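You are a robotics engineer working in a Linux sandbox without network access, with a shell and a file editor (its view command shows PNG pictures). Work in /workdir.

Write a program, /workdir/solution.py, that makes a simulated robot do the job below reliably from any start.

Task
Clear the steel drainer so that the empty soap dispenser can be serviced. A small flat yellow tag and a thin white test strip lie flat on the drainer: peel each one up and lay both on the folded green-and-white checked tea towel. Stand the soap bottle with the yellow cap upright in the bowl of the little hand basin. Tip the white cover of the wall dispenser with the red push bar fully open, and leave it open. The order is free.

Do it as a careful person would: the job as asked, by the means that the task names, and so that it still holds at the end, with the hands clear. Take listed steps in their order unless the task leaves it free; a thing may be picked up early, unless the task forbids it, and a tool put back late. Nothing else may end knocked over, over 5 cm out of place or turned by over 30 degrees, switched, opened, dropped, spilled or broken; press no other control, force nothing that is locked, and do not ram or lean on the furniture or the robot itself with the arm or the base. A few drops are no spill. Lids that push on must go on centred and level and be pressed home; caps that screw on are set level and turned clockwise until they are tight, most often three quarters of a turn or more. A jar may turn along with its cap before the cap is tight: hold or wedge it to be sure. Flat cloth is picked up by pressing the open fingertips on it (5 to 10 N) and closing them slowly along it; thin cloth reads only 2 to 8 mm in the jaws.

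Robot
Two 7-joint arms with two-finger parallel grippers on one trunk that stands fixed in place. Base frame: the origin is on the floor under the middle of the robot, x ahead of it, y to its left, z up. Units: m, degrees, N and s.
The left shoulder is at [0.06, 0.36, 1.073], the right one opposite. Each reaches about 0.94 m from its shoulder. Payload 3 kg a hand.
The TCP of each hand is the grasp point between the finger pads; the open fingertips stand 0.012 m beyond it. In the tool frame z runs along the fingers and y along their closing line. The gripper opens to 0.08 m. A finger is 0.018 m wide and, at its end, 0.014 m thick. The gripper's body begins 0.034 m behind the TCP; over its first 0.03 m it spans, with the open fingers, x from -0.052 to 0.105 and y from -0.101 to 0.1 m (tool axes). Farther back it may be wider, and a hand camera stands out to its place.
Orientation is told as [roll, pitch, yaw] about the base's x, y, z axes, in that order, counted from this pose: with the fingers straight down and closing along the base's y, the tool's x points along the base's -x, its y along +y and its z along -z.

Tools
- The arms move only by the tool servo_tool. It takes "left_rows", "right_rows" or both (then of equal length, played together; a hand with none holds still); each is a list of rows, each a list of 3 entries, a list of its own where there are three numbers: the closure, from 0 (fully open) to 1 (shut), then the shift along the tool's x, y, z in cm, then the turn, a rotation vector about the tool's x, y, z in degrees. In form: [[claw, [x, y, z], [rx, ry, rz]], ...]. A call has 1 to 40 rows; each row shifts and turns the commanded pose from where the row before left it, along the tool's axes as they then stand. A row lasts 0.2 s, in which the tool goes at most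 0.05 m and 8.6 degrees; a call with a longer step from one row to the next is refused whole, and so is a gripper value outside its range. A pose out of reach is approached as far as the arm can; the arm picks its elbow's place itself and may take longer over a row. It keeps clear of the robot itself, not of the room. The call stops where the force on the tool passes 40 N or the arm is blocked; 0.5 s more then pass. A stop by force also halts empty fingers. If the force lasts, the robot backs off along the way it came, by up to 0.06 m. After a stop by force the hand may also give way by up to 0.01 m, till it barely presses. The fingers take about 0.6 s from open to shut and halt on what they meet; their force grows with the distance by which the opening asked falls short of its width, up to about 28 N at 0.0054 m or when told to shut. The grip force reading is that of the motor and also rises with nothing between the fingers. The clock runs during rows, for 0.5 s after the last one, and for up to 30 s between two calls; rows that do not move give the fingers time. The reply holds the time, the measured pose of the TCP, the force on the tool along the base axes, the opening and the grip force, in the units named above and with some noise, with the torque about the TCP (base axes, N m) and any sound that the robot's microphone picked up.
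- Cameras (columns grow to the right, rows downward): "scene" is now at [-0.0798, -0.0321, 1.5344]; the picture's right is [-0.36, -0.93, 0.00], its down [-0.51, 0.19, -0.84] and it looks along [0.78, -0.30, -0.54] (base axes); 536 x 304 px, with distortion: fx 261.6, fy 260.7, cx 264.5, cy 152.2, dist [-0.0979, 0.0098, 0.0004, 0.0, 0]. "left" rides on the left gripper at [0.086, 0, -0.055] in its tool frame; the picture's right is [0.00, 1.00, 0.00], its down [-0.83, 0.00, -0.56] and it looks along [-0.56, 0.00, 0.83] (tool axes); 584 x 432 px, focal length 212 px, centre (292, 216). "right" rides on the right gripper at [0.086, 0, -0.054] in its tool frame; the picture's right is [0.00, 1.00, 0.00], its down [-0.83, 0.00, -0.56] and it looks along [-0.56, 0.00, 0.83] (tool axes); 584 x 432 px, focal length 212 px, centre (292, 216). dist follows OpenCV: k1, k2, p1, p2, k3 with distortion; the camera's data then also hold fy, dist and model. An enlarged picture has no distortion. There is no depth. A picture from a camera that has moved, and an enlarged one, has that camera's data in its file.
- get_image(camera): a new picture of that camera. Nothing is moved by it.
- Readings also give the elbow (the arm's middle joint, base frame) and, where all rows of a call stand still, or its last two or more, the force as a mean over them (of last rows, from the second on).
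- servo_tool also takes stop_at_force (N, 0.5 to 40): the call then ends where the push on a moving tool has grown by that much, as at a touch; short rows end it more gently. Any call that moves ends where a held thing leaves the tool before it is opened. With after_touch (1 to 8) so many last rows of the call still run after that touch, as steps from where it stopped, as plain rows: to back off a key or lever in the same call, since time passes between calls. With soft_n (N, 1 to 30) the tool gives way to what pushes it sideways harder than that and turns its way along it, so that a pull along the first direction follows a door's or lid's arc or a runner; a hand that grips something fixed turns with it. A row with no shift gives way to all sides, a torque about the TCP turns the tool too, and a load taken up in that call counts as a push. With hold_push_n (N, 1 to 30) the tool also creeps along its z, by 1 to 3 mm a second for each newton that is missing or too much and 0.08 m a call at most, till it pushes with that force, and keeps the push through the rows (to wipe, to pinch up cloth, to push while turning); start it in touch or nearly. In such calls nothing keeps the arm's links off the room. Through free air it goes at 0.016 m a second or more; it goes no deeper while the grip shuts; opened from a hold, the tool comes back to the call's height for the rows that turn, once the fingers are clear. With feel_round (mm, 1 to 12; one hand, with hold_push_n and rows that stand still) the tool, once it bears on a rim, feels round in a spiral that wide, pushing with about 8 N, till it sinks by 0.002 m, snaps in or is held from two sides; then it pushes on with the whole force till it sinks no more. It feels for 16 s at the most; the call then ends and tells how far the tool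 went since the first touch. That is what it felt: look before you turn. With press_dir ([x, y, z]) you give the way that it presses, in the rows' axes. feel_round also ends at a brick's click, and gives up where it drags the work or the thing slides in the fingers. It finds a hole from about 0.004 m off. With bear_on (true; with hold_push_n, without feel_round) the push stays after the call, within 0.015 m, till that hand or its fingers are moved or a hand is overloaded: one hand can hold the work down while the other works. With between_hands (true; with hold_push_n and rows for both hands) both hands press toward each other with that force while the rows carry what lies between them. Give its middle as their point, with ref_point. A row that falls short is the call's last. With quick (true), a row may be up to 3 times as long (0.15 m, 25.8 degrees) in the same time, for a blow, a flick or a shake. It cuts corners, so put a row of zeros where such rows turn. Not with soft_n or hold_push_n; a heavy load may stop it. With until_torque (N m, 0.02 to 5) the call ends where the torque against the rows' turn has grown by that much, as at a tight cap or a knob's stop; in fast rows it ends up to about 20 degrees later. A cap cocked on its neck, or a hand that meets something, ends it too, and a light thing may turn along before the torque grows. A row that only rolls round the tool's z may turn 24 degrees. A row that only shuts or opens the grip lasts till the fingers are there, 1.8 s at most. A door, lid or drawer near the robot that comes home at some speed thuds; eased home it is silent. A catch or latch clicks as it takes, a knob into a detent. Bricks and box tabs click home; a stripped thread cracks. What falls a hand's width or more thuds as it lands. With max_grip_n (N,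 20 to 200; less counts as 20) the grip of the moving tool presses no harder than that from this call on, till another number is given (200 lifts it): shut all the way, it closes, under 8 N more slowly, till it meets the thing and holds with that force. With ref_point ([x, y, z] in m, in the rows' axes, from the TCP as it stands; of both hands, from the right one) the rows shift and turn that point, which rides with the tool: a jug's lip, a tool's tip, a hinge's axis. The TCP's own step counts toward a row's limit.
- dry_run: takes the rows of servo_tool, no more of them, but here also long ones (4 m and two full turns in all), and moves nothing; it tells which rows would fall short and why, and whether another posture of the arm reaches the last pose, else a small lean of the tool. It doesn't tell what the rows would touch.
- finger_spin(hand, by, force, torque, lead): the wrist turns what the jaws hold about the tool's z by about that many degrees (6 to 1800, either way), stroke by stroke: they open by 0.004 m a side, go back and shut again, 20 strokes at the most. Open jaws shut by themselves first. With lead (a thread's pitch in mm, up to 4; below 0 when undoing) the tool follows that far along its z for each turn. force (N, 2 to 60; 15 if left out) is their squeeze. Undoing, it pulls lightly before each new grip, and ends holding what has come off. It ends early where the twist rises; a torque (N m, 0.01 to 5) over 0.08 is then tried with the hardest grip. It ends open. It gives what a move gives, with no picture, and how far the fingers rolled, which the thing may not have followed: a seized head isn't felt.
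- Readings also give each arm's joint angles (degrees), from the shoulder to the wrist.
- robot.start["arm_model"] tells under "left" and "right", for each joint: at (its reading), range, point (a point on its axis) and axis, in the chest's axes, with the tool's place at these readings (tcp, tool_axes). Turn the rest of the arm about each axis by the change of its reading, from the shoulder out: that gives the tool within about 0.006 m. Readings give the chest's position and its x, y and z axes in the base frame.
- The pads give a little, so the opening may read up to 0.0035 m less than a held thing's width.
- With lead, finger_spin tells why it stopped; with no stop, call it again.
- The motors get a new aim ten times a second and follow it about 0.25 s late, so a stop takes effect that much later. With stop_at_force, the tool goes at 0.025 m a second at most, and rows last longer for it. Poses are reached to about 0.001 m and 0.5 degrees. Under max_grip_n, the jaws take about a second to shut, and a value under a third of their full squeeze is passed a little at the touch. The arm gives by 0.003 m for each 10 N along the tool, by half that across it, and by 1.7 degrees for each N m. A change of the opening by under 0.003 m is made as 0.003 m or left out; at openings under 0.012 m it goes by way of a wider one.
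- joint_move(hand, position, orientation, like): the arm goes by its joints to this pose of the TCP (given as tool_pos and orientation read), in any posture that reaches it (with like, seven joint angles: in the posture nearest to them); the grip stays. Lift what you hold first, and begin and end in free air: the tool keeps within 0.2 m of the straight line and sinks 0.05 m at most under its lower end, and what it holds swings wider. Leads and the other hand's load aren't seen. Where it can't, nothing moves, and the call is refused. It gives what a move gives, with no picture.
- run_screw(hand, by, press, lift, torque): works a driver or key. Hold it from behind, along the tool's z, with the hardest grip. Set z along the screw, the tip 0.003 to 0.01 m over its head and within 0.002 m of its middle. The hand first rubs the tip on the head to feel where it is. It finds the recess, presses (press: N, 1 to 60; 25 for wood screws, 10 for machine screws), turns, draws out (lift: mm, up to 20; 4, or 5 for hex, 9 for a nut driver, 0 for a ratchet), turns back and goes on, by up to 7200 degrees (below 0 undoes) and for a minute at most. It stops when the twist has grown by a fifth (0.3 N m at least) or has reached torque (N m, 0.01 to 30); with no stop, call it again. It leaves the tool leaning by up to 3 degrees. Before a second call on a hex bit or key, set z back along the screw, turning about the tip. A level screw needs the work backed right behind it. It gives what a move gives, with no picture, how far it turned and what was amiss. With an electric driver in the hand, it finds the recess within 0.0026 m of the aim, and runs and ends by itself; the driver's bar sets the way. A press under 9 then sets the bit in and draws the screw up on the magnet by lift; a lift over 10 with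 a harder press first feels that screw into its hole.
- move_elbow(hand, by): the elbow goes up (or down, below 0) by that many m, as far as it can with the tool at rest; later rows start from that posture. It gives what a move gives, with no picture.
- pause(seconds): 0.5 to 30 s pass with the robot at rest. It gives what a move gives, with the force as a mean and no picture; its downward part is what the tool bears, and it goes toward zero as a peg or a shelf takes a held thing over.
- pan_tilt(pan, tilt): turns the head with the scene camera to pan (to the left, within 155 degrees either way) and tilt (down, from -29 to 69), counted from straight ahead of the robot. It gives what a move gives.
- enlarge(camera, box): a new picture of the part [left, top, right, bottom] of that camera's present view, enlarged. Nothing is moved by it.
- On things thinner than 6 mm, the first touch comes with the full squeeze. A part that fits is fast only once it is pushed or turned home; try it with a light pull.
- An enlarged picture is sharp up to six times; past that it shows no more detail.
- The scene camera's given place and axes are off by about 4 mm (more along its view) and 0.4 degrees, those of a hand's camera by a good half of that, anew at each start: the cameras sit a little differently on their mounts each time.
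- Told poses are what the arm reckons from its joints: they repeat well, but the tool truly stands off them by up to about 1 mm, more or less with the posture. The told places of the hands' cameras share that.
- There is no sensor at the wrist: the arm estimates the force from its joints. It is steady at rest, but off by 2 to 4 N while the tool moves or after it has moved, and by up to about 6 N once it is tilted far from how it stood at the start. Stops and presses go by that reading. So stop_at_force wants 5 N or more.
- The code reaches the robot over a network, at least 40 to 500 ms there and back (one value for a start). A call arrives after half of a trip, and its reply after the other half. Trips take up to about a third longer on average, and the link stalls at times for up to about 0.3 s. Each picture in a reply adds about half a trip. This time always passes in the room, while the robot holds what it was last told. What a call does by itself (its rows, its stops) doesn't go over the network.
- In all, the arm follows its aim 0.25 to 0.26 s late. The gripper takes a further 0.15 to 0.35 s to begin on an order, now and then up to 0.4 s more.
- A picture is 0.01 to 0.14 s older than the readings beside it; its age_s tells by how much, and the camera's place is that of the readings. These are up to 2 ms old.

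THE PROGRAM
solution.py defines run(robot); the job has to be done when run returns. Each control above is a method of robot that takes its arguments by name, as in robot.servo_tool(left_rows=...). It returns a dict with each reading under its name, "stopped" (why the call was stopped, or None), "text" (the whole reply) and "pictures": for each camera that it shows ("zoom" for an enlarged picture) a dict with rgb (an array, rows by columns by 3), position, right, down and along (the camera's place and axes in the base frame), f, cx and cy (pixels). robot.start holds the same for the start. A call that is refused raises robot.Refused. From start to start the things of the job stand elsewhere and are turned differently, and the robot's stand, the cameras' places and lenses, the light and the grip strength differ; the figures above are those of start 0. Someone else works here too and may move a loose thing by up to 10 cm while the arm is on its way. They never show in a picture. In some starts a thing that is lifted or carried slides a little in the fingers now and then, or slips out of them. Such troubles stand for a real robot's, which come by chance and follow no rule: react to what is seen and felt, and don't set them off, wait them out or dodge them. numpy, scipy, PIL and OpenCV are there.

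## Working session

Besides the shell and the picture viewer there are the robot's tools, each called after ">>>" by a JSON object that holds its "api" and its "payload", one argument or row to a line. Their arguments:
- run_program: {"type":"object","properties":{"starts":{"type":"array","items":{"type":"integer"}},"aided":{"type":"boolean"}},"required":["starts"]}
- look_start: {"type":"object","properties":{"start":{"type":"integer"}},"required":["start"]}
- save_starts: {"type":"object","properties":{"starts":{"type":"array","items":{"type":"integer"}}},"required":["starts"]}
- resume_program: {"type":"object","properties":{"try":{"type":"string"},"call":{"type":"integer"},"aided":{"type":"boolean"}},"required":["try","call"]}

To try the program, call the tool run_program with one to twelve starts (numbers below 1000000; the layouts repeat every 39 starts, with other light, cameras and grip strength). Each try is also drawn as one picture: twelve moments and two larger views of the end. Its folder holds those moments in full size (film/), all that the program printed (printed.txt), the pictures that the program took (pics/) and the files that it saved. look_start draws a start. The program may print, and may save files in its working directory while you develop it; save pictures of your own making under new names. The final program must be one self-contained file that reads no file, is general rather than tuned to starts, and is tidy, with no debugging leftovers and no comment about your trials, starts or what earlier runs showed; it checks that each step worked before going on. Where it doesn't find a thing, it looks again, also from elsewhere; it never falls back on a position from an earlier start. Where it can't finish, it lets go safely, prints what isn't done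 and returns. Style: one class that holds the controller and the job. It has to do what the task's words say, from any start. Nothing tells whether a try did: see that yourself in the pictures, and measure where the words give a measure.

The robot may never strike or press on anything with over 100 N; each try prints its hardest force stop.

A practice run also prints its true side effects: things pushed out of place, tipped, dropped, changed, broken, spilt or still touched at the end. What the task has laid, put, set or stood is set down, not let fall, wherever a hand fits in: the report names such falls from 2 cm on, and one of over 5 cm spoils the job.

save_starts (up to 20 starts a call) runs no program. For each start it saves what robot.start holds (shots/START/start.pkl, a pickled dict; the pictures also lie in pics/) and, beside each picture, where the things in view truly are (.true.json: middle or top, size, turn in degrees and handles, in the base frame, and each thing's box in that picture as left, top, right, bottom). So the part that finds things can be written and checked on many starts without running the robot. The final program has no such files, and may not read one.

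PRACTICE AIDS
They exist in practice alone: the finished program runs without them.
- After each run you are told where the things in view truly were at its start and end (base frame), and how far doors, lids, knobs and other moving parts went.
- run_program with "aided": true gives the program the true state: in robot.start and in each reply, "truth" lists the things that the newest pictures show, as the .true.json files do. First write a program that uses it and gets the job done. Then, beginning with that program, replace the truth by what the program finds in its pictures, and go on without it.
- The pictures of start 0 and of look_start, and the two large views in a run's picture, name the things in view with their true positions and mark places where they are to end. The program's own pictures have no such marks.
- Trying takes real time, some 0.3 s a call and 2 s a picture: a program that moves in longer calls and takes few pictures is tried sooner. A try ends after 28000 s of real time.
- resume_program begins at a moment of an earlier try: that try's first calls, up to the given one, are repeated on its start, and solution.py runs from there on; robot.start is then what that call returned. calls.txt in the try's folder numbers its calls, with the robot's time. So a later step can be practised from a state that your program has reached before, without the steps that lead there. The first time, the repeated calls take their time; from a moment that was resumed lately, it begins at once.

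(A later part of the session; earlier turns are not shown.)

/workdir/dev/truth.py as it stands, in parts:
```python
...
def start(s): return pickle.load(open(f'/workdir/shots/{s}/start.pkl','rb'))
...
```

>>> {"api": "run_program", "payload": {
  "starts": [2028,2029,2030,2032,2033,2034,2036,2037,2038,2040,2041,2042]
}}

```text
start 2028: the program ran to its end; ended at 277 s after 195 calls; force stops 0; side effects: none; picture: runs/039_start2028/film.png
truly, at the start (base frame, m): plastic code tag middle [0.655, 0.122, 0.913], turned -78.0 degrees; folded tea towel middle [0.759, -0.03, 0.92], turned -62.0 degrees; sanitiser test stick middle [0.766, 0.256, 0.914], turned 136.0 degrees; hand soap refill middle [0.849, -0.208, 0.984], turned -58.0 degrees; hand basin top [0.552, -0.534, 0.78], turned -135.0 degrees; hand soap dispenser cover middle [0.686, -0.556, 1.306], turned to 0.0 degrees (shut 0.0, open 85.0)
truly, at the end (base frame, m): plastic code tag middle [0.716, -0.032, 0.93], turned -78.0 degrees; folded tea towel middle [0.759, -0.03, 0.92], turned -62.0 degrees; sanitiser test stick middle [0.779, -0.013, 0.931], turned 145.0 degrees; hand soap refill middle [0.531, -0.551, 0.852], turned -94.0 degrees; hand soap dispenser cover middle [0.659, -0.529, 1.448], turned to 85.0 degrees (shut 0.0, open 85.0); hand soap push bar middle [0.568, -0.438, 1.475], slid to -0.0 (shut 0.0, open 0.012)
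truly, parts that move: hand soap dispenser cover turns from 0 (shut) to 85 (open) degrees: 0 at the start, 0 to 85 on the way, 85 at the end; hand soap push bar slides from 0 (shut) to 12 (open) mm: -0 at the start, -0 to -0 on the way, -0 at the end; hand sanitiser dispenser cover turns from 0 (shut) to 85 (open) degrees: 0 at the start, 0 to 0 on the way, 0 at the end; hand sanitiser push bar slides from 0 (shut) to 12 (open) mm: -0 at the start, -0 to -0 on the way, -0 at the end
Trouble: the hand does not see the strip where it was.
The job is done.

start 2029: the program ran to its end; ended at 245 s after 177 calls; force stops 0; side effects: none; picture: runs/039_start2029/film.png
truly, at the start (base frame, m): plastic code tag middle [0.267, -0.176, 0.913], turned 114.0 degrees; folded tea towel middle [0.795, -0.239, 0.92], turned 158.0 degrees; sanitiser test stick middle [0.528, 0.049, 0.914], turned 100.0 degrees; hand soap refill middle [0.354, -0.344, 0.984], turned -49.0 degrees; hand basin top [0.34, -0.746, 0.78], turned -135.0 degrees; hand soap dispenser cover middle [0.474, -0.768, 1.306], turned to 0.0 degrees (shut 0.0, open 85.0)
truly, at the end (base frame, m): plastic code tag middle [0.77, -0.252, 0.93], turned 143.0 degrees; folded tea towel middle [0.795, -0.239, 0.92], turned 158.0 degrees; sanitiser test stick middle [0.812, -0.209, 0.931], turned 127.0 degrees; hand soap refill middle [0.299, -0.783, 0.852], turned -15.0 degrees; hand soap dispenser cover middle [0.447, -0.741, 1.448], turned to 85.0 degrees (shut 0.0, open 85.0); hand soap push bar middle [0.356, -0.65, 1.475], slid to -0.0 (shut 0.0, open 0.012)
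truly, parts that move: hand soap dispenser cover turns from 0 (shut) to 85 (open) degrees: 0 at the start, 0 to 85 on the way, 85 at the end; hand sanitiser dispenser cover turns from 0 (shut) to 85 (open) degrees: 0 at the start, 0 to 0 on the way, 0 at the end; hand soap push bar slides from 0 (shut) to 12 (open) mm: -0 at the start, -0 to -0 on the way, -0 at the end; hand sanitiser push bar slides from 0 (shut) to 12 (open) mm: -0 at the start, -0 to -0 on the way, -0 at the end
The job is done.

start 2030: the program ran to its end; ended at 465 s after 276 calls; force stops 0; side effects: none; picture: runs/039_start2030/film.png
truly, at the start (base frame, m): plastic code tag middle [0.146, 0.683, 0.913], turned -124.0 degrees; folded tea towel middle [0.265, 1.067, 0.92], turned -92.0 degrees; sanitiser test stick middle [0.124, 0.783, 0.914], turned -136.0 degrees; hand soap refill middle [0.276, 0.754, 0.984], turned 32.0 degrees; hand basin top [0.675, 0.623, 0.78], turned -45.0 degrees; hand soap dispenser cover middle [0.698, 0.757, 1.306], turned to 0.0 degrees (shut 0.0, open 85.0); right door of the right wall cupboard middle [0.121, 0.902, 1.834], slid to 0.0 (shut 0.0, open 0.38)
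truly, at the end (base frame, m): plastic code tag middle [0.273, 1.034, 0.93], turned -168.0 degrees; folded tea towel middle [0.265, 1.067, 0.92], turned -92.0 degrees; sanitiser test stick middle [0.26, 1.089, 0.931], turned -155.0 degrees; hand soap refill middle [0.693, 0.604, 0.852], turned 23.0 degrees; hand soap dispenser cover middle [0.67, 0.73, 1.448], turned to 85.0 degrees (shut 0.0, open 85.0)
truly, parts that move: hand soap dispenser cover turns from 0 (shut) to 85 (open) degrees: 0 at the start, 0 to 85 on the way, 85 at the end; right door of the right wall cupboard slides from 0 (shut) to 380 (open) mm: 0 at the start, 0 to 0 on the way, 0 at the end; towel dispenser cover turns from 0 (shut) to 54 (open) degrees: 0 at the start, 0 to 0 on the way, 0 at the end; hand soap push bar slides from 0 (shut) to 12 (open) mm: -0 at the start, -0 to -0 on the way, -0 at the end; hand sanitiser dispenser cover turns from 0 (shut) to 85 (open) degrees: 0 at the start, 0 to 0 on the way, 0 at the end; hand sanitiser push bar slides from 0 (shut) to 12 (open) mm: -0 at the start, -0 to -0 on the way, -0 at the end
Trouble: the bottle is not in the fingers.
Trouble: the bottle is not in the fingers.
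Trouble: the tag is not in the fingers.
The job is done.

start 2032: the program ran to its end; ended at 274 s after 166 calls; force stops 0; side effects: none; picture: runs/039_start2032/film.png
truly, at the start (base frame, m): plastic code tag middle [0.554, 0.11, 0.913], turned 29.0 degrees; folded tea towel middle [0.851, -0.212, 0.92], turned -102.0 degrees; sanitiser test stick middle [0.509, -0.082, 0.914], turned 32.0 degrees; hand soap refill middle [0.655, -0.25, 0.984], turned -19.0 degrees; hand basin top [0.482, -0.605, 0.78], turned -135.0 degrees; hand soap dispenser cover middle [0.616, -0.627, 1.306], turned to 0.0 degrees (shut 0.0, open 85.0)
truly, at the end (base frame, m): plastic code tag middle [0.805, -0.221, 0.93], turned 78.0 degrees; folded tea towel middle [0.851, -0.212, 0.92], turned -102.0 degrees; sanitiser test stick middle [0.855, -0.161, 0.931], turned -13.0 degrees; hand soap refill middle [0.463, -0.621, 0.852], turned -53.0 degrees; hand soap dispenser cover middle [0.588, -0.6, 1.448], turned to 85.0 degrees (shut 0.0, open 85.0); hand soap push bar middle [0.498, -0.509, 1.474], slid to -0.0 (shut 0.0, open 0.012)
truly, parts that move: hand soap dispenser cover turns from 0 (shut) to 85 (open) degrees: 0 at the start, 0 to 85 on the way, 85 at the end; hand soap push bar slides from 0 (shut) to 12 (open) mm: -0 at the start, -0 to -0 on the way, -0 at the end; hand sanitiser dispenser cover turns from 0 (shut) to 85 (open) degrees: 0 at the start, 0 to 0 on the way, 0 at the end; hand sanitiser push bar slides from 0 (shut) to 12 (open) mm: -0 at the start, -0 to -0 on the way, -0 at the end; valve plunger slides from 0 (shut) to 5 (open) mm: -0 at the start, -0 to -0 on the way, -0 at the end; right door of the right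 wall cupboard slides from 0 (shut) to 380 (open) mm: 0 at the start, 0 to 0 on the way, 0 at the end
The job is done.

start 2033: the program ran to its end; ended at 272 s after 169 calls; force stops 0; side effects: none; picture: runs/039_start2033/film.png
truly, at the start (base frame, m): plastic code tag middle [0.547, -0.231, 0.913], turned 87.0 degrees; folded tea towel middle [0.965, -0.247, 0.92], turned -9.0 degrees; sanitiser test stick middle [0.775, 0.004, 0.914], turned -134.0 degrees; hand soap refill middle [0.806, -0.489, 0.984], turned 44.0 degrees; hand soap dispenser cover middle [0.757, -0.768, 1.306], turned to 0.0 degrees (shut 0.0, open 85.0)
truly, at the end (base frame, m): plastic code tag middle [0.937, -0.281, 0.93], turned 167.0 degrees; folded tea towel middle [0.965, -0.247, 0.92], turned -9.0 degrees; sanitiser test stick middle [0.966, -0.218, 0.931], turned -173.0 degrees; hand soap refill middle [0.603, -0.762, 0.852], turned 9.0 degrees; hand soap dispenser cover middle [0.73, -0.741, 1.448], turned to 85.0 degrees (shut 0.0, open 85.0)
truly, parts that move: hand soap dispenser cover turns from 0 (shut) to 85 (open) degrees: 0 at the start, 0 to 85 on the way, 85 at the end; hand soap push bar slides from 0 (shut) to 12 (open) mm: -0 at the start, -0 to -0 on the way, -0 at the end; hand sanitiser dispenser cover turns from 0 (shut) to 85 (open) degrees: 0 at the start, 0 to 0 on the way, 0 at the end; hand sanitiser push bar slides from 0 (shut) to 12 (open) mm: -0 at the start, -0 to -0 on the way, -0 at the end; valve plunger slides from 0 (shut) to 5 (open) mm: -0 at the start, -0 to -0 on the way, -0 at the end; right door of the right wall cupboard slides from 0 (shut) to 380 (open) mm: 0 at the start, 0 to 0 on the way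, 0 at the end
The job is done.

start 2034: the program ran to its end; ended at 277 s after 161 calls; force stops 0; side effects: none; picture: runs/039_start2034/film.png
truly, at the start (base frame, m): plastic code tag middle [0.788, -0.054, 0.913], turned 90.0 degrees; folded tea towel middle [0.881, 0.327, 0.92], turned 86.0 degrees; sanitiser test stick middle [0.626, 0.18, 0.914], turned 42.0 degrees; hand soap refill middle [0.683, 0.034, 0.984], turned 34.0 degrees; hand basin top [0.623, -0.463, 0.78], turned -135.0 degrees; hand soap dispenser cover middle [0.757, -0.485, 1.306], turned to 0.0 degrees (shut 0.0, open 85.0)
truly, at the end (base frame, m): plastic code tag middle [0.861, 0.309, 0.93], turned 102.0 degrees; folded tea towel middle [0.881, 0.327, 0.92], turned 86.0 degrees; sanitiser test stick middle [0.892, 0.371, 0.931], turned 10.0 degrees; hand soap refill middle [0.601, -0.478, 0.852], turned -2.0 degrees; hand soap dispenser cover middle [0.73, -0.458, 1.448], turned to 85.0 degrees (shut 0.0, open 85.0); hand soap push bar middle [0.639, -0.367, 1.475], slid to -0.0 (shut 0.0, open 0.012)
truly, parts that move: hand soap dispenser cover turns from 0 (shut) to 85 (open) degrees: 0 at the start, 0 to 85 on the way, 85 at the end; hand sanitiser dispenser cover turns from 0 (shut) to 85 (open) degrees: 0 at the start, 0 to 0 on the way, 0 at the end; hand soap push bar slides from 0 (shut) to 12 (open) mm: -0 at the start, -0 to -0 on the way, -0 at the end; hand sanitiser push bar slides from 0 (shut) to 12 (open) mm: -0 at the start, -0 to -0 on the way, -0 at the end
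The job is done.

start 2036: the program ran to its end; ended at 349 s after 249 calls; force stops 0; side effects: none; picture: runs/039_start2036/film.png
truly, at the start (base frame, m): plastic code tag middle [0.489, -0.092, 0.913], turned -79.0 degrees; folded tea towel middle [0.703, -0.24, 0.92], turned -124.0 degrees; sanitiser test stick middle [0.467, 0.049, 0.914], turned -147.0 degrees; hand soap refill middle [0.529, -0.291, 0.984], turned -138.0 degrees; hand basin top [0.411, -0.605, 0.78], turned -135.0 degrees; hand soap dispenser cover middle [0.545, -0.627, 1.306], turned to 0.0 degrees (shut 0.0, open 85.0)
truly, at the end (base frame, m): plastic code tag middle [0.726, -0.219, 0.93], turned -49.0 degrees; folded tea towel middle [0.703, -0.24, 0.92], turned -124.0 degrees; sanitiser test stick middle [0.679, -0.253, 0.931], turned -65.0 degrees; hand soap refill middle [0.392, -0.622, 0.852], turned 151.0 degrees; hand soap dispenser cover middle [0.518, -0.6, 1.448], turned to 85.0 degrees (shut 0.0, open 85.0); hand soap push bar middle [0.427, -0.509, 1.475], slid to -0.0 (shut 0.0, open 0.012)
truly, parts that move: hand soap dispenser cover turns from 0 (shut) to 85 (open) degrees: 0 at the start, 0 to 85 on the way, 85 at the end; hand soap push bar slides from 0 (shut) to 12 (open) mm: -0 at the start, -0 to -0 on the way, -0 at the end; hand sanitiser dispenser cover turns from 0 (shut) to 85 (open) degrees: 0 at the start, 0 to 0 on the way, 0 at the end; hand sanitiser push bar slides from 0 (shut) to 12 (open) mm: -0 at the start, -0 to -0 on the way, -0 at the end
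Trouble: the bottle is not in the fingers.
Trouble: the hand does not see the strip where it was.
The job is done.

start 2037: the program ran to its end; ended at 769 s after 633 calls; force stops 0; side effects: soap unit refill tipped; soap unit refill was dropped, not set down; picture: runs/039_start2037/film.png
truly, at the start (base frame, m): plastic code tag middle [0.533, 0.31, 0.913], turned 153.0 degrees; folded tea towel middle [0.629, 0.779, 0.92], turned -139.0 degrees; sanitiser test stick middle [0.397, 0.373, 0.914], turned 116.0 degrees; hand soap refill middle [0.534, 0.578, 0.984], turned 22.0 degrees; hand soap dispenser cover middle [0.879, 0.092, 1.306], turned to 0.0 degrees (shut 0.0, open 85.0); upper linen drawer middle [0.623, -0.59, 1.074], slid to 0.0 (shut 0.0, open 0.336); hand sanitiser push bar middle [0.841, -0.086, 1.18], slid to -0.0 (shut 0.0, open 0.012); hand sanitiser dispenser cover middle [0.879, -0.086, 1.306], turned to 0.0 degrees (shut 0.0, open 85.0)
truly, at the end (base frame, m): plastic code tag middle [0.533, 0.31, 0.913], turned 153.0 degrees; folded tea towel middle [0.629, 0.779, 0.92], turned -139.0 degrees; sanitiser test stick middle [0.397, 0.373, 0.914], turned 116.0 degrees; hand soap refill middle [0.602, 0.387, 0.938], turned 16.0 degrees; hand soap dispenser cover middle [0.84, 0.092, 1.448], turned to 85.0 degrees (shut 0.0, open 85.0); upper linen drawer middle [0.623, -0.59, 1.074], slid to 0.0 (shut 0.0, open 0.336)
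truly, parts that move: hand soap dispenser cover turns from 0 (shut) to 85 (open) degrees: 0 at the start, 0 to 85 on the way, 85 at the end; upper linen drawer slides from 0 (shut) to 336 (open) mm: 0 at the start, 0 to 0 on the way, 0 at the end; hand sanitiser push bar slides from 0 (shut) to 12 (open) mm: -0 at the start, -0 to -0 on the way, -0 at the end; hand sanitiser dispenser cover turns from 0 (shut) to 85 (open) degrees: 0 at the start, 0 to 0 on the way, 0 at the end; hand soap push bar slides from 0 (shut) to 12 (open) mm: -0 at the start, -0 to -0 on the way, -0 at the end; right door of the right wall cupboard slides from 0 (shut) to 380 (open) mm: 0 at the start, 0 to 0 on the way, 0 at the end
Trouble: the bottle is not in the fingers.
Trouble: the hand does not see the bottle where it was.
Trouble: the hand does not see the bottle where it was.
Trouble: the hand does not see the bottle where it was.
Trouble: the hand does not see the bottle where it was.
Trouble: the hand does not see the bottle where it was.
Trouble: the hand does not see the bottle where it was.
Trouble: the hand does not see the bottle where it was.
Trouble: neither arm can lay the tag on the towel.
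Trouble: neither arm can lay the tag on the towel.
Trouble: neither arm can lay the tag on the towel.
Trouble: neither arm can lay the tag on the towel.
Trouble: neither arm can lay the tag on the towel.
Trouble: neither arm can lay the tag on the towel.
Trouble: neither arm can lay the tag on the towel.
Trouble: neither arm can lay the tag on the towel.
Trouble: neither arm can lay the test strip on the towel.
Trouble: neither arm can lay the test strip on the towel.
Trouble: neither arm can lay the test strip on the towel.
Trouble: neither arm can lay the test strip on the towel.
Trouble: neither arm can lay the test strip on the towel.
Trouble: neither arm can lay the test strip on the towel.
Trouble: neither arm can lay the test strip on the towel.
Trouble: neither arm can lay the test strip on the towel.
Not done: stand the soap bottle in the basin.
Not done: lay the tag on the towel.
Not done: lay the test strip on the towel.

start 2038: the program ran to its end; ended at 295 s after 195 calls; force stops 0; side effects: none; picture: runs/039_start2038/film.png
truly, at the start (base frame, m): plastic code tag middle [0.321, -0.002, 0.913], turned -65.0 degrees; folded tea towel middle [0.514, 0.377, 0.92], turned 124.0 degrees; sanitiser test stick middle [0.402, 0.056, 0.914], turned -108.0 degrees; hand soap refill middle [0.649, 0.022, 0.984], turned -7.0 degrees; hand basin top [0.768, -0.387, 0.78], turned -90.0 degrees; hand soap dispenser cover middle [0.879, -0.308, 1.306], turned to 0.0 degrees (shut 0.0, open 85.0)
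truly, at the end (base frame, m): plastic code tag middle [0.557, 0.38, 0.93], turned -74.0 degrees; folded tea towel middle [0.514, 0.377, 0.92], turned 124.0 degrees; sanitiser test stick middle [0.5, 0.369, 0.931], turned -88.0 degrees; hand soap refill middle [0.765, -0.413, 0.852], turned -41.0 degrees; hand soap dispenser cover middle [0.84, -0.308, 1.448], turned to 85.0 degrees (shut 0.0, open 85.0); hand soap push bar middle [0.712, -0.308, 1.475], slid to -0.0 (shut 0.0, open 0.012)
truly, parts that move: hand soap dispenser cover turns from 0 (shut) to 85 (open) degrees: 0 at the start, 0 to 85 on the way, 85 at the end; right door of the right wall cupboard slides from 0 (shut) to 380 (open) mm: 0 at the start, 0 to 0 on the way, 0 at the end; hand soap push bar slides from 0 (shut) to 12 (open) mm: -0 at the start, -0 to -0 on the way, -0 at the end; hand sanitiser dispenser cover turns from 0 (shut) to 85 (open) degrees: 0 at the start, 0 to 0 on the way, 0 at the end; hand sanitiser push bar slides from 0 (shut) to 12 (open) mm: -0 at the start, -0 to -0 on the way, -0 at the end
Trouble: the tag is not in the fingers.
The job is done.

start 2040: the program ran to its end; ended at 256 s after 167 calls; force stops 0; side effects: none; picture: runs/039_start2040/film.png
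truly, at the start (base frame, m): plastic code tag middle [0.66, 0.079, 0.913], turned -9.0 degrees; folded tea towel middle [0.514, 0.538, 0.92], turned -33.0 degrees; sanitiser test stick middle [0.447, 0.277, 0.914], turned 109.0 degrees; hand soap refill middle [0.592, 0.203, 0.984], turned 29.0 degrees; hand soap dispenser cover middle [0.929, -0.158, 1.306], turned to 0.0 degrees (shut 0.0, open 85.0)
truly, at the end (base frame, m): plastic code tag middle [0.51, 0.495, 0.93], turned -19.0 degrees; folded tea towel middle [0.514, 0.538, 0.92], turned -33.0 degrees; sanitiser test stick middle [0.518, 0.55, 0.931], turned 178.0 degrees; hand soap refill middle [0.813, -0.264, 0.852], turned -3.0 degrees; hand soap dispenser cover middle [0.89, -0.158, 1.448], turned to 85.0 degrees (shut 0.0, open 85.0); hand soap push bar middle [0.762, -0.158, 1.475], slid to -0.0 (shut 0.0, open 0.012)
truly, parts that move: hand soap dispenser cover turns from 0 (shut) to 85 (open) degrees: 0 at the start, 0 to 85 on the way, 85 at the end; hand soap push bar slides from 0 (shut) to 12 (open) mm: -0 at the start, -0 to -0 on the way, -0 at the end; hand sanitiser dispenser cover turns from 0 (shut) to 85 (open) degrees: 0 at the start, 0 to 0 on the way, 0 at the end; hand sanitiser push bar slides from 0 (shut) to 12 (open) mm: -0 at the start, -0 to -0 on the way, -0 at the end; right door of the right wall cupboard slides from 0 (shut) to 380 (open) mm: 0 at the start, 0 to 0 on the way, 0 at the end
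The job is done.

start 2041: the program ran to its end; ended at 254 s after 158 calls; force stops 0; side effects: none; picture: runs/039_start2041/film.png
truly, at the start (base frame, m): plastic code tag middle [0.359, 0.038, 0.913], turned 55.0 degrees; folded tea towel middle [0.672, 0.322, 0.92], turned -2.0 degrees; sanitiser test stick middle [0.346, 0.31, 0.914], turned 179.0 degrees; hand soap refill middle [0.607, 0.134, 0.984], turned 35.0 degrees; hand basin top [0.768, -0.287, 0.78], turned -90.0 degrees; hand soap dispenser cover middle [0.879, -0.208, 1.306], turned to 0.0 degrees (shut 0.0, open 85.0); right door of the right wall cupboard middle [0.574, 0.303, 1.834], slid to 0.0 (shut 0.0, open 0.38)
truly, at the end (base frame, m): plastic code tag middle [0.7, 0.292, 0.93], turned 71.0 degrees; folded tea towel middle [0.672, 0.322, 0.92], turned -2.0 degrees; sanitiser test stick middle [0.649, 0.322, 0.931], turned -125.0 degrees; hand soap refill middle [0.766, -0.313, 0.852], turned 0.0 degrees; hand soap dispenser cover middle [0.84, -0.208, 1.448], turned to 85.0 degrees (shut 0.0, open 85.0); hand soap push bar middle [0.712, -0.208, 1.475], slid to -0.0 (shut 0.0, open 0.012)
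truly, parts that move: hand soap dispenser cover turns from 0 (shut) to 85 (open) degrees: 0 at the start, 0 to 85 on the way, 85 at the end; right door of the right wall cupboard slides from 0 (shut) to 380 (open) mm: 0 at the start, 0 to 0 on the way, 0 at the end; hand soap push bar slides from 0 (shut) to 12 (open) mm: -0 at the start, -0 to -0 on the way, -0 at the end; hand sanitiser dispenser cover turns from 0 (shut) to 85 (open) degrees: 0 at the start, 0 to 0 on the way, 0 at the end; hand sanitiser push bar slides from 0 (shut) to 12 (open) mm: -0 at the start, -0 to -0 on the way, -0 at the end
The job is done.

start 2042: the program ran to its end; ended at 251 s after 178 calls; force stops 0; side effects: none; picture: runs/039_start2042/film.png
truly, at the start (base frame, m): plastic code tag middle [0.836, 0.014, 0.913], turned 142.0 degrees; folded tea towel middle [0.893, 0.269, 0.92], turned 60.0 degrees; sanitiser test stick middle [0.709, 0.021, 0.914], turned 98.0 degrees; hand soap refill middle [0.89, -0.156, 0.984], turned 149.0 degrees; hand basin top [0.623, -0.463, 0.78], turned -135.0 degrees; hand soap dispenser cover middle [0.757, -0.486, 1.306], turned to 0.0 degrees (shut 0.0, open 85.0)
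truly, at the end (base frame, m): plastic code tag middle [0.867, 0.243, 0.93], turned 149.0 degrees; folded tea towel middle [0.893, 0.269, 0.92], turned 60.0 degrees; sanitiser test stick middle [0.907, 0.281, 0.931], turned 118.0 degrees; hand soap refill middle [0.606, -0.483, 0.852], turned 116.0 degrees; hand soap dispenser cover middle [0.73, -0.458, 1.448], turned to 85.0 degrees (shut 0.0, open 85.0); hand soap push bar middle [0.639, -0.367, 1.474], slid to -0.0 (shut 0.0, open 0.012)
truly, parts that move: hand soap dispenser cover turns from 0 (shut) to 85 (open) degrees: 0 at the start, 0 to 85 on the way, 85 at the end; towel dispenser cover turns from 0 (shut) to 54 (open) degrees: 0 at the start, 0 to 0 on the way, 0 at the end; hand sanitiser dispenser cover turns from 0 (shut) to 85 (open) degrees: 0 at the start, 0 to 0 on the way, 0 at the end; hand soap push bar slides from 0 (shut) to 12 (open) mm: -0 at the start, -0 to -0 on the way, -0 at the end; hand sanitiser push bar slides from 0 (shut) to 12 (open) mm: -0 at the start, -0 to -0 on the way, -0 at the end
The job is done.
```

View /workdir/runs/039_start2037/film.png

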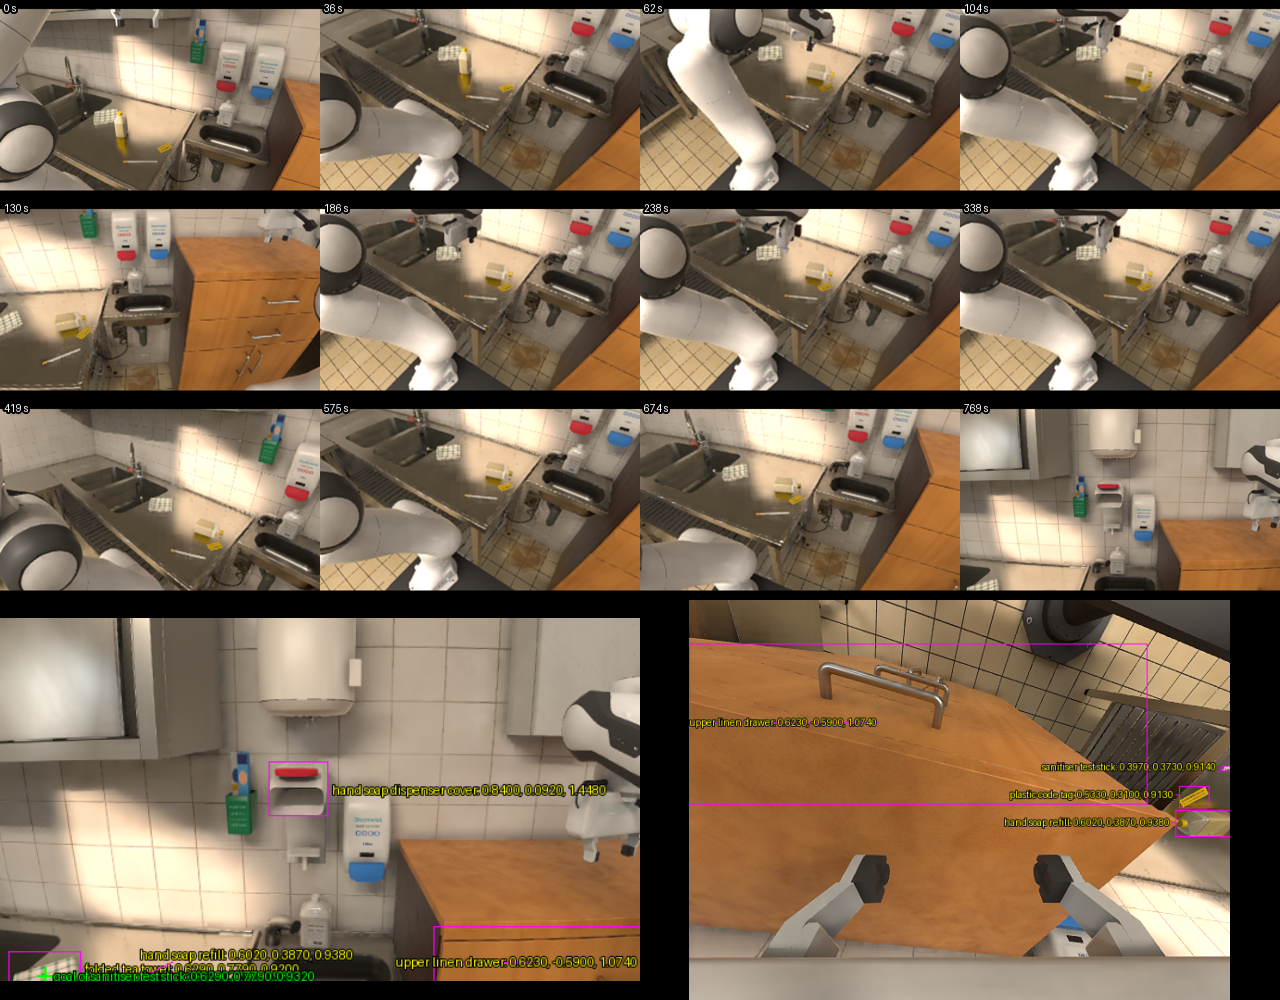

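```bash
cd /workdir; sed -n 28,90p runs/039_start2037/calls.txt | tr '\n' ';'; echo; ls runs/039_start2037/pics | grep png | head -40 | tr '\n' ' '; cat dev/slips.py
```

```text
28 44.9 s joint_move;29 47.1 s joint_move;30 48.7 s joint_move;31 50.1 s joint_move;32 52.2 s servo_tool;33 52.5 s get_image;34 54.0 s servo_tool;35 54.3 s get_image;36 55.6 s servo_tool;37 57.3 s servo_tool;38 59.1 s servo_tool;39 60.2 s servo_tool;40 62.5 s servo_tool;41 64.2 s pause;42 65.6 s joint_move;43 66.9 s joint_move;44 68.5 s joint_move;45 70.0 s joint_move;46 71.5 s joint_move;47 73.0 s pan_tilt;48 73.2 s enlarge;49 74.8 s pan_tilt;50 75.1 s enlarge;51 76.7 s pan_tilt;52 76.9 s enlarge;53 78.3 s pan_tilt;54 78.6 s enlarge;55 80.1 s pan_tilt;56 80.3 s enlarge;57 82.0 s pan_tilt;58 82.3 s enlarge;59 83.8 s pan_tilt;60 84.1 s enlarge;61 85.7 s pan_tilt;62 86.0 s enlarge;63 87.5 s pan_tilt;64 87.8 s enlarge;65 89.8 s joint_move;66 91.5 s joint_move;67 93.2 s joint_move;68 95.1 s servo_tool;69 95.4 s get_image;70 103.6 s joint_move;71 105.1 s joint_move;72 106.5 s joint_move;73 108.0 s joint_move;74 109.5 s joint_move;75 111.0 s joint_move;76 112.5 s servo_tool;77 112.8 s get_image;78 114.7 s pause;79 116.2 s joint_move;80 117.8 s joint_move;81 119.3 s joint_move;82 120.9 s joint_move;83 122.3 s pan_tilt;84 122.6 s enlarge;85 124.2 s pan_tilt;86 124.5 s enlarge;87 126.1 s pan_tilt;88 126.3 s enlarge;89 127.8 s pan_tilt;90 128.0 s enlarge;
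000_left.png 000_right.png 000_scene.png 002_zoom.png 004_zoom.png 013_left.png 023_zoom.png 025_zoom.png 027_zoom.png 030_zoom.png 033_zoom.png 041_left.png 043_left.png 059_zoom.png 062_zoom.png 064_zoom.png 066_zoom.png 069_zoom.png 071_zoom.png 073_zoom.png 076_zoom.png 078_zoom.png 084_left.png 094_left.png 102_zoom.png 105_zoom.png 107_zoom.png 109_zoom.png 112_zoom.png 114_zoom.png 116_zoom.png 118_zoom.png 124_left.png 129_left.png 137_zoom.png 139_zoom.png 142_zoom.png 144_zoom.png 146_zoom.png 148_zoom.png import glob,re,sys
for f in sorted(glob.glob('/workdir/runs/02[12]*/printed.txt')+glob.glob('/workdir/runs/*/log.txt')):
    L=[l for l in open(f) if l.startswith('  t') or 'WORK' in l]
    for i,l in enumerate(L):
        if 'left the tool' in l:
            w=[x for x in L[:i] if 'WORK' in x][-1].split()[-1]
            g=[k for k in range(i) if re.search(r' g 0\.0\d+ [2-9]\d\.',L[k])]
            k=i
            while k-1 in g: k-=1
            t=lambda s:float(s.split()[0][1:]); p=lambda s:re.search(r'\[(.*?)\]',s)[1]
            print(f.split('/')[-2],w,'dt %.1f'%(t(l)-t(L[k])),'from',p(L[k]),'at',p(l),re.search(r'row \d+',l)[0])
```

```bash
cd /workdir; python dev/slips.py | cut -c1-150; cat > solution.py <<'E'
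def run(robot):
    print(robot.start["text"])
    for t in robot.start.get("truth") or []:
        if "refill" in t["name"]: print(t)
E
```

```text
022_start17 tag dt 5.4 from -0.5483  0.516   0.9244 at -0.2325  0.5452  0.9584 row 16
022_start20 bottle dt 2.9 from -0.3513  0.4099  1.0536 at -0.311   0.2995  1.0889 row 6
022_start20 tag dt 5.0 from -0.5573  0.2429  0.9247 at -0.2901  0.438   0.9574 row 17
022_start20 strip dt 3.5 from -0.5597  0.5433  0.9272 at -0.3978  0.5615  0.9616 row 9
022_start25 tag dt 6.5 from -0.3969  0.2244  0.9243 at -0.2622  0.5789  0.9563 row 1
022_start37 tag dt 6.0 from -0.4926  0.2322  0.9273 at -0.2523  0.5798  0.9617 row 22
022_start8 tag dt 4.2 from -0.4752  0.3388  0.9239 at -0.2563  0.3597  0.9594 row 12
026_start10 tag dt 0.0 from -0.615   0.3132  0.9585 at -0.615   0.3132  0.9585 row 1
026_start20 tag dt 7.5 from -0.5617  0.2405  0.9245 at -0.1475  0.5882  0.9609 row 28
027_start17 tag dt 3.8 from -0.5475  0.5181  0.9243 at -0.3596  0.5304  0.9578 row 10
027_start17 tag dt 7.4 from -0.4787  0.4908  0.9243 at -0.2255  0.5412  0.9589 row 1
027_start21 tag dt 2.6 from -0.6131  0.5096  0.9243 at -0.5604  0.5652  0.9598 row 5
027_start21 tag dt 5.0 from -0.5692  0.565   0.9246 at -0.4756  0.6578  0.9582 row 1
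027_start22 tag dt 4.8 from -0.6183  0.2956  0.9273 at -0.3592  0.4881  0.9611 row 17
027_start23 bottle dt 1.3 from -0.3161  0.2151  1.0535 at -0.3163  0.2146  1.0872 row 2
028_start29 tag dt 3.1 from -0.491   0.3208  0.9263 at -0.402   0.4327  0.962  row 8
028_start29 tag dt 2.9 from -0.4201  0.4097  0.9245 at -0.3415  0.5089  0.9591 row 7
028_start30 tag dt 0.0 from -0.4709  0.5138  0.9583 at -0.4709  0.5138  0.9583 row 8
028_start32 tag dt 5.6 from -0.6216  0.3836  0.9242 at -0.2889  0.5224  0.9583 row 19
028_start32 tag dt 7.0 from -0.3334  0.4849  0.9245 at -0.2132  0.5524  0.9456 row 5
028_start5 bottle dt 1.2 from -0.2207  0.2353  1.0531 at -0.2208  0.2354  1.0876 row 2
028_start5 tag dt 1.2 from -0.5955  0.2413  0.9267 at -0.5956  0.2408  0.9624 row 2
029_start26 tag dt 6.5 from -0.5026  0.2521  0.9247 at -0.2158  0.5639  0.9587 row 22Traceback (most recent call last):
  File "/workdir/dev/slips.py", line 11, in <module>
    print(f.split('/')[-2],w,'dt %.1f'%(t(l)-t(L[k])),'from',p(L[k]),'at',p(l),re.search(r'row \d+',l)[0])
                                                                               ~~~~~~~~~~~~~~~~~~~~~~~^^^
TypeError: 'NoneType' object is not subscriptable
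```

>>> {"api": "resume_program", "payload": {
  "try": "039_start2037",
  "call": 40,
  "aided": true
}}

```text
start 2037: the program ran to its end; ended at 63 s after 0 calls; force stops 0; side effects: soap unit refill tipped; soap unit refill was dropped, not set down; picture: runs/040_start2037/film.png
truly, at the start (base frame, m): plastic code tag middle [0.533, 0.31, 0.913], turned 153.0 degrees; folded tea towel middle [0.629, 0.779, 0.92], turned -139.0 degrees; sanitiser test stick middle [0.397, 0.373, 0.914], turned 116.0 degrees; hand soap refill middle [0.534, 0.578, 0.984], turned 22.0 degrees; hand soap dispenser cover middle [0.879, 0.092, 1.306], turned to 0.0 degrees (shut 0.0, open 85.0); upper linen drawer middle [0.623, -0.59, 1.074], slid to 0.0 (shut 0.0, open 0.336); hand sanitiser push bar middle [0.841, -0.086, 1.18], slid to -0.0 (shut 0.0, open 0.012); hand sanitiser dispenser cover middle [0.879, -0.086, 1.306], turned to 0.0 degrees (shut 0.0, open 85.0)
truly, at the end (base frame, m): plastic code tag middle [0.533, 0.31, 0.913], turned 153.0 degrees; folded tea towel middle [0.629, 0.779, 0.92], turned -139.0 degrees; sanitiser test stick middle [0.397, 0.373, 0.914], turned 116.0 degrees; hand soap refill middle [0.602, 0.387, 0.938], turned 16.0 degrees; hand soap dispenser cover middle [0.879, 0.092, 1.306], turned to 0.0 degrees (shut 0.0, open 85.0); upper linen drawer middle [0.623, -0.59, 1.074], slid to 0.0 (shut 0.0, open 0.336); hand soap push bar middle [0.841, 0.092, 1.18], slid to -0.0 (shut 0.0, open 0.012)
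truly, parts that move: hand soap dispenser cover turns from 0 (shut) to 85 (open) degrees: 0 at the start, 0 to 0 on the way, 0 at the end; upper linen drawer slides from 0 (shut) to 336 (open) mm: 0 at the start, 0 to 0 on the way, 0 at the end; hand sanitiser push bar slides from 0 (shut) to 12 (open) mm: -0 at the start, -0 to -0 on the way, -0 at the end; hand sanitiser dispenser cover turns from 0 (shut) to 85 (open) degrees: 0 at the start, 0 to 0 on the way, 0 at the end; hand soap push bar slides from 0 (shut) to 12 (open) mm: -0 at the start, -0 to -0 on the way, -0 at the end; right door of the right wall cupboard slides from 0 (shut) to 380 (open) mm: 0 at the start, 0 to 0 on the way, 0 at the end
t: 62.5
left_tool_pos: [0.5925, 0.4506, 1.0884]
left_orientation: [0.0, -15.0, 26.5]
left_force: [0.8, -0.2, 0.2]
left_torque: [0.05, 0.17, -0.12]
left_finger_gap: 0.0
left_finger_force: 30.7
left_joint angles: [18.9, -9.8, -26.8, 130.1, -12.9, 45.1, 26.5]
left_elbow: [0.09, 0.3891, 1.397]
right_tool_pos: [0.4811, -0.4718, 1.3713]
right_orientation: [0.1, 0.1, 15.0]
right_force: [-1.3, -1.8, 0.1]
right_torque: [0.13, -0.18, -0.02]
right_finger_gap: 0.08
right_finger_force: 0.0
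right_joint angles: [-14.5, -14.9, -0.4, 89.9, 0.0, 105.1, -29.8]
right_elbow: [0.0591, -0.3599, 1.3998]
left joints allow a turn about the tool's z of: [260.0, -90.0]
chest position: [-0.0001, 0.0003, 1.0731]
chest axes: [[1.0, 0.0, 0.0001], [0.0, 1.0, -0.0002], [-0.0001, 0.0002, 1.0]]
head pan, tilt: [35.0, 45.9]
stopped in row 8 (left hand): the held thing left the tool; the commanded pose is now the measured one
{'name': 'hand soap refill', 'centre': [0.602, 0.387, 0.938], 'size': [0.081, 0.055, 0.144], 'yaw': 16.0, 'tilt': 91, 'foot_top_z': [0.91, 0.967]}
```

```bash
cd /workdir; python - <<'E'
import cv2,numpy as np
names="041_left 043_left 062_zoom 064_zoom 066_zoom 084_left 094_left 124_left 129_left".split()
ims=[]
for n in names:
    im=cv2.imread(f'runs/039_start2037/pics/{n}.png'); im=cv2.resize(im,(520,385)); cv2.putText(im,n,(5,18),0,0.6,(0,0,255),2); ims.append(im)
cv2.imwrite('view/s2037.png',np.vstack([np.hstack(ims[i:i+3]) for i in range(0,9,3)]))
E
for s in 7 19; do grep -B3 -A1 "left the tool" runs/038_start$s/log.txt | cut -c1-190; done; for s in 039_start2030 039_start2036 032_start1025; do echo $s; awk '$4=="pause"{print prev3; print prev2; print prev; print} {prev3=prev2; prev2=prev; prev=$0}' runs/$s/calls.txt | tr '\n' ';'; echo; done
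```

```text
  t55.7 servo r [-0.4214  0.4807  1.0525] q [39, 38, 21, 73, -14, 56, 0] F [-1.5 -1.8  1. ] g 0.07 0.1 clr 0.002
  t57.8 servo r [-0.4211  0.4806  1.0529] q [39, 38, 21, 73, -14, 56, 0] F [-1.1 -2.1  0.8] g 0.0268 34.7 clr 0.003
  t59.0 servo r [-0.4215  0.4816  1.0885] q [40, 37, 21, 69, -13, 61, 0] F [-0.5 -1.2 -5.3] g 0.0268 35.1 clr 0.037
  t60.6 servo r [-0.3869  0.4095  1.0886] q [33, 29, 20, 82, -10, 56, 1] F [-1.5 -0.6  1.3] g 0.0 27.2 clr 0.038 stopped in row 5 (right hand): the held thing left the tool; the commanded po
TROUBLE the bottle is not in the fingers
  t61.9 servo r [-0.5272  0.4242  1.053 ] q [3, 1, 37, 124, -10, 42, 33] F [1.3 0.8 0.2] g 0.0698 0.0 clr 0.003
  t63.7 servo r [-0.5271  0.424   1.0537] q [3, 1, 37, 124, -11, 42, 33] F [-0.4  1.8  2.6] g 0.0261 26.8 clr 0.004
  t64.8 servo r [-0.527   0.4241  1.0869] q [3, -2, 37, 122, -7, 46, 30] F [-0.1  0.1 -5.8] g 0.0261 27.5 clr 0.037
  t66.2 servo r [-0.4731  0.3663  1.0875] q [1, -11, 31, 131, 0, 44, 25] F [0.6 0.  0.1] g 0.0 21.2 clr 0.036 stopped in row 5 (right hand): the held thing left the tool; the commanded pose 
TROUBLE the bottle is not in the fingers
039_start2030
43 75.5 s servo_tool;44 76.6 s servo_tool;45 78.2 s servo_tool;46 80.0 s pause;74 128.9 s servo_tool;75 130.8 s servo_tool;76 132.2 s servo_tool;77 133.9 s pause;148 262.7 s servo_tool;149 263.9 s servo_tool;150 267.0 s servo_tool;151 268.7 s pause;
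039_start2036
42 61.9 s servo_tool;43 63.5 s servo_tool;44 64.6 s servo_tool;45 66.2 s pause;163 233.4 s get_image;164 234.7 s servo_tool;165 234.8 s get_image;166 236.7 s pause;
032_start1025
45 78.8 s servo_tool;46 81.3 s servo_tool;47 83.0 s servo_tool;48 85.0 s pause;114 214.4 s servo_tool;115 216.0 s servo_tool;116 217.6 s servo_tool;117 219.6 s pause;151 284.9 s servo_tool;152 287.2 s servo_tool;153 288.8 s servo_tool;154 290.8 s pause;242 460.4 s servo_tool;243 461.8 s servo_tool;244 464.8 s servo_tool;245 466.9 s pause;
```

View /workdir/view/s2037.png

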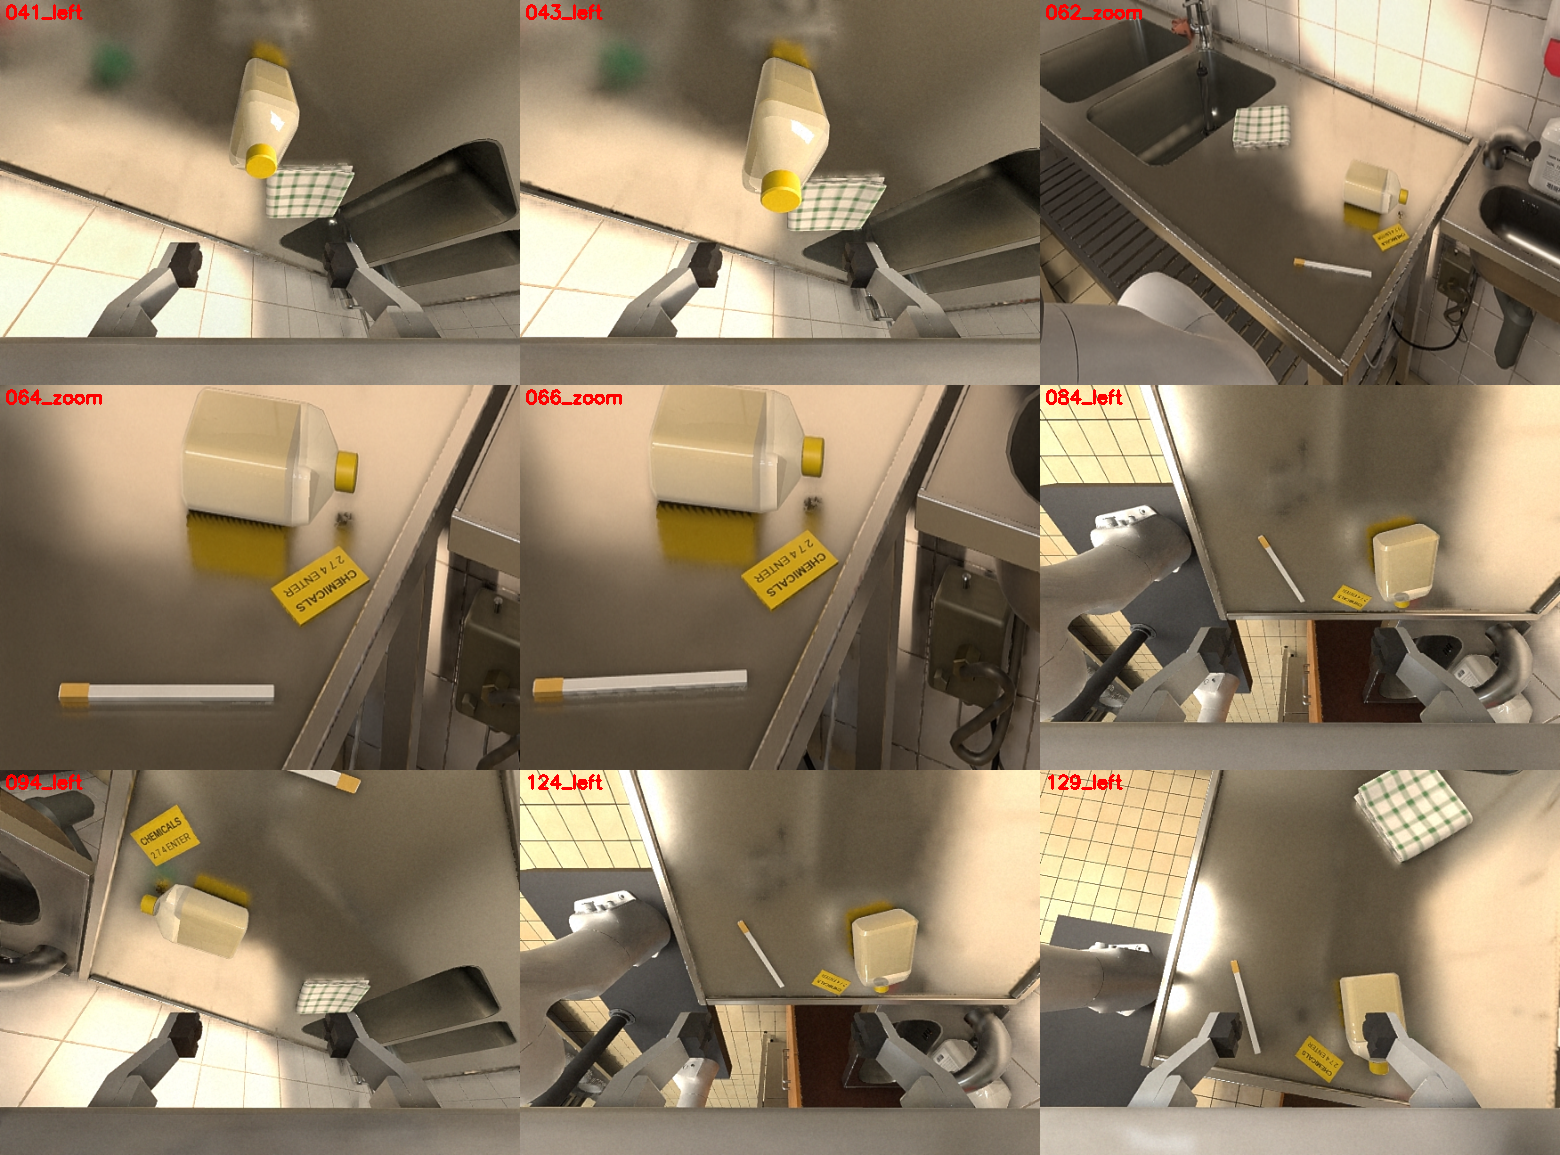

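```bash
cd /workdir; cat > dev/carry_test.tpl <<'E'
import numpy as np
from scipy.spatial.transform import Rotation
def run(robot):
    s=robot.start
    R=Rotation.from_euler("xyz",s["left_orientation"],degrees=True).as_matrix()@np.diag([-1.,1,-1])
    print(s["t"],s["left_tool_pos"],s["left_orientation"],s["left_finger_gap"])
    STEP=@STEP@
    d=np.array([np.cos(np.radians(-65)),np.sin(np.radians(-65)),0])
    n=min(40,int(0.26/STEP))
    r=robot.servo_tool(left_rows=[[1.0,(100*STEP*d@R).tolist(),[0,0,0]]]*n)
    print(r["stopped"],r["t"],r["left_tool_pos"],r["left_finger_gap"])
    r=robot.pause(seconds=1)
    r=robot.get_image(camera="scene")
    print([t for t in r["truth"] if "refill" in t["name"]])
E
sed 's/@STEP@/0.02/' dev/carry_test.tpl > solution.py
```

```text
(no output)
```

>>> {"api": "resume_program", "payload": {
  "try": "039_start2037",
  "call": 39,
  "aided": true
}}

```text
start 2037: the program ran to its end; ended at 65 s after 3 calls; force stops 0; side effects: none; picture: runs/041_start2037/film.png
truly, at the start (base frame, m): plastic code tag middle [0.533, 0.31, 0.913], turned 153.0 degrees; folded tea towel middle [0.629, 0.779, 0.92], turned -139.0 degrees; sanitiser test stick middle [0.397, 0.373, 0.914], turned 116.0 degrees; hand soap refill middle [0.534, 0.578, 0.984], turned 22.0 degrees; hand soap dispenser cover middle [0.879, 0.092, 1.306], turned to 0.0 degrees (shut 0.0, open 85.0); upper linen drawer middle [0.623, -0.59, 1.074], slid to 0.0 (shut 0.0, open 0.336); hand sanitiser push bar middle [0.841, -0.086, 1.18], slid to -0.0 (shut 0.0, open 0.012); hand sanitiser dispenser cover middle [0.879, -0.086, 1.306], turned to 0.0 degrees (shut 0.0, open 85.0)
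truly, at the end (base frame, m): plastic code tag middle [0.533, 0.31, 0.913], turned 153.0 degrees; folded tea towel middle [0.629, 0.779, 0.92], turned -139.0 degrees; sanitiser test stick middle [0.397, 0.373, 0.914], turned 116.0 degrees; hand soap refill middle [0.581, 0.473, 0.984], turned 26.0 degrees; hand soap dispenser cover middle [0.879, 0.092, 1.306], turned to 0.0 degrees (shut 0.0, open 85.0); upper linen drawer middle [0.623, -0.59, 1.074], slid to 0.0 (shut 0.0, open 0.336); hand soap push bar middle [0.841, 0.092, 1.18], slid to -0.0 (shut 0.0, open 0.012)
truly, parts that move: hand soap dispenser cover turns from 0 (shut) to 85 (open) degrees: 0 at the start, 0 to 0 on the way, 0 at the end; upper linen drawer slides from 0 (shut) to 336 (open) mm: 0 at the start, 0 to 0 on the way, 0 at the end; hand sanitiser push bar slides from 0 (shut) to 12 (open) mm: -0 at the start, -0 to -0 on the way, -0 at the end; hand sanitiser dispenser cover turns from 0 (shut) to 85 (open) degrees: 0 at the start, 0 to 0 on the way, 0 at the end; hand soap push bar slides from 0 (shut) to 12 (open) mm: -0 at the start, -0 to -0 on the way, -0 at the end; right door of the right wall cupboard slides from 0 (shut) to 380 (open) mm: 0 at the start, 0 to 0 on the way, 0 at the end
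60.2 [0.5376, 0.5819, 1.087] [-0.2, -15.2, 39.4] 0.0261
stopped in row 8 (left hand): the held thing left the tool; the commanded pose is now the measured one 62.6 [0.6036, 0.4394, 1.0872] 0.0
[{'name': 'hand soap refill', 'centre': [0.581, 0.473, 0.984], 'size': [0.081, 0.055, 0.144], 'yaw': 26.0, 'tilt': 0, 'foot_top_z': [0.912, 1.056]}]
```

```bash
cd /workdir; sed 's/@STEP@/0.01/' dev/carry_test.tpl > solution.py
```

```text
(no output)
```

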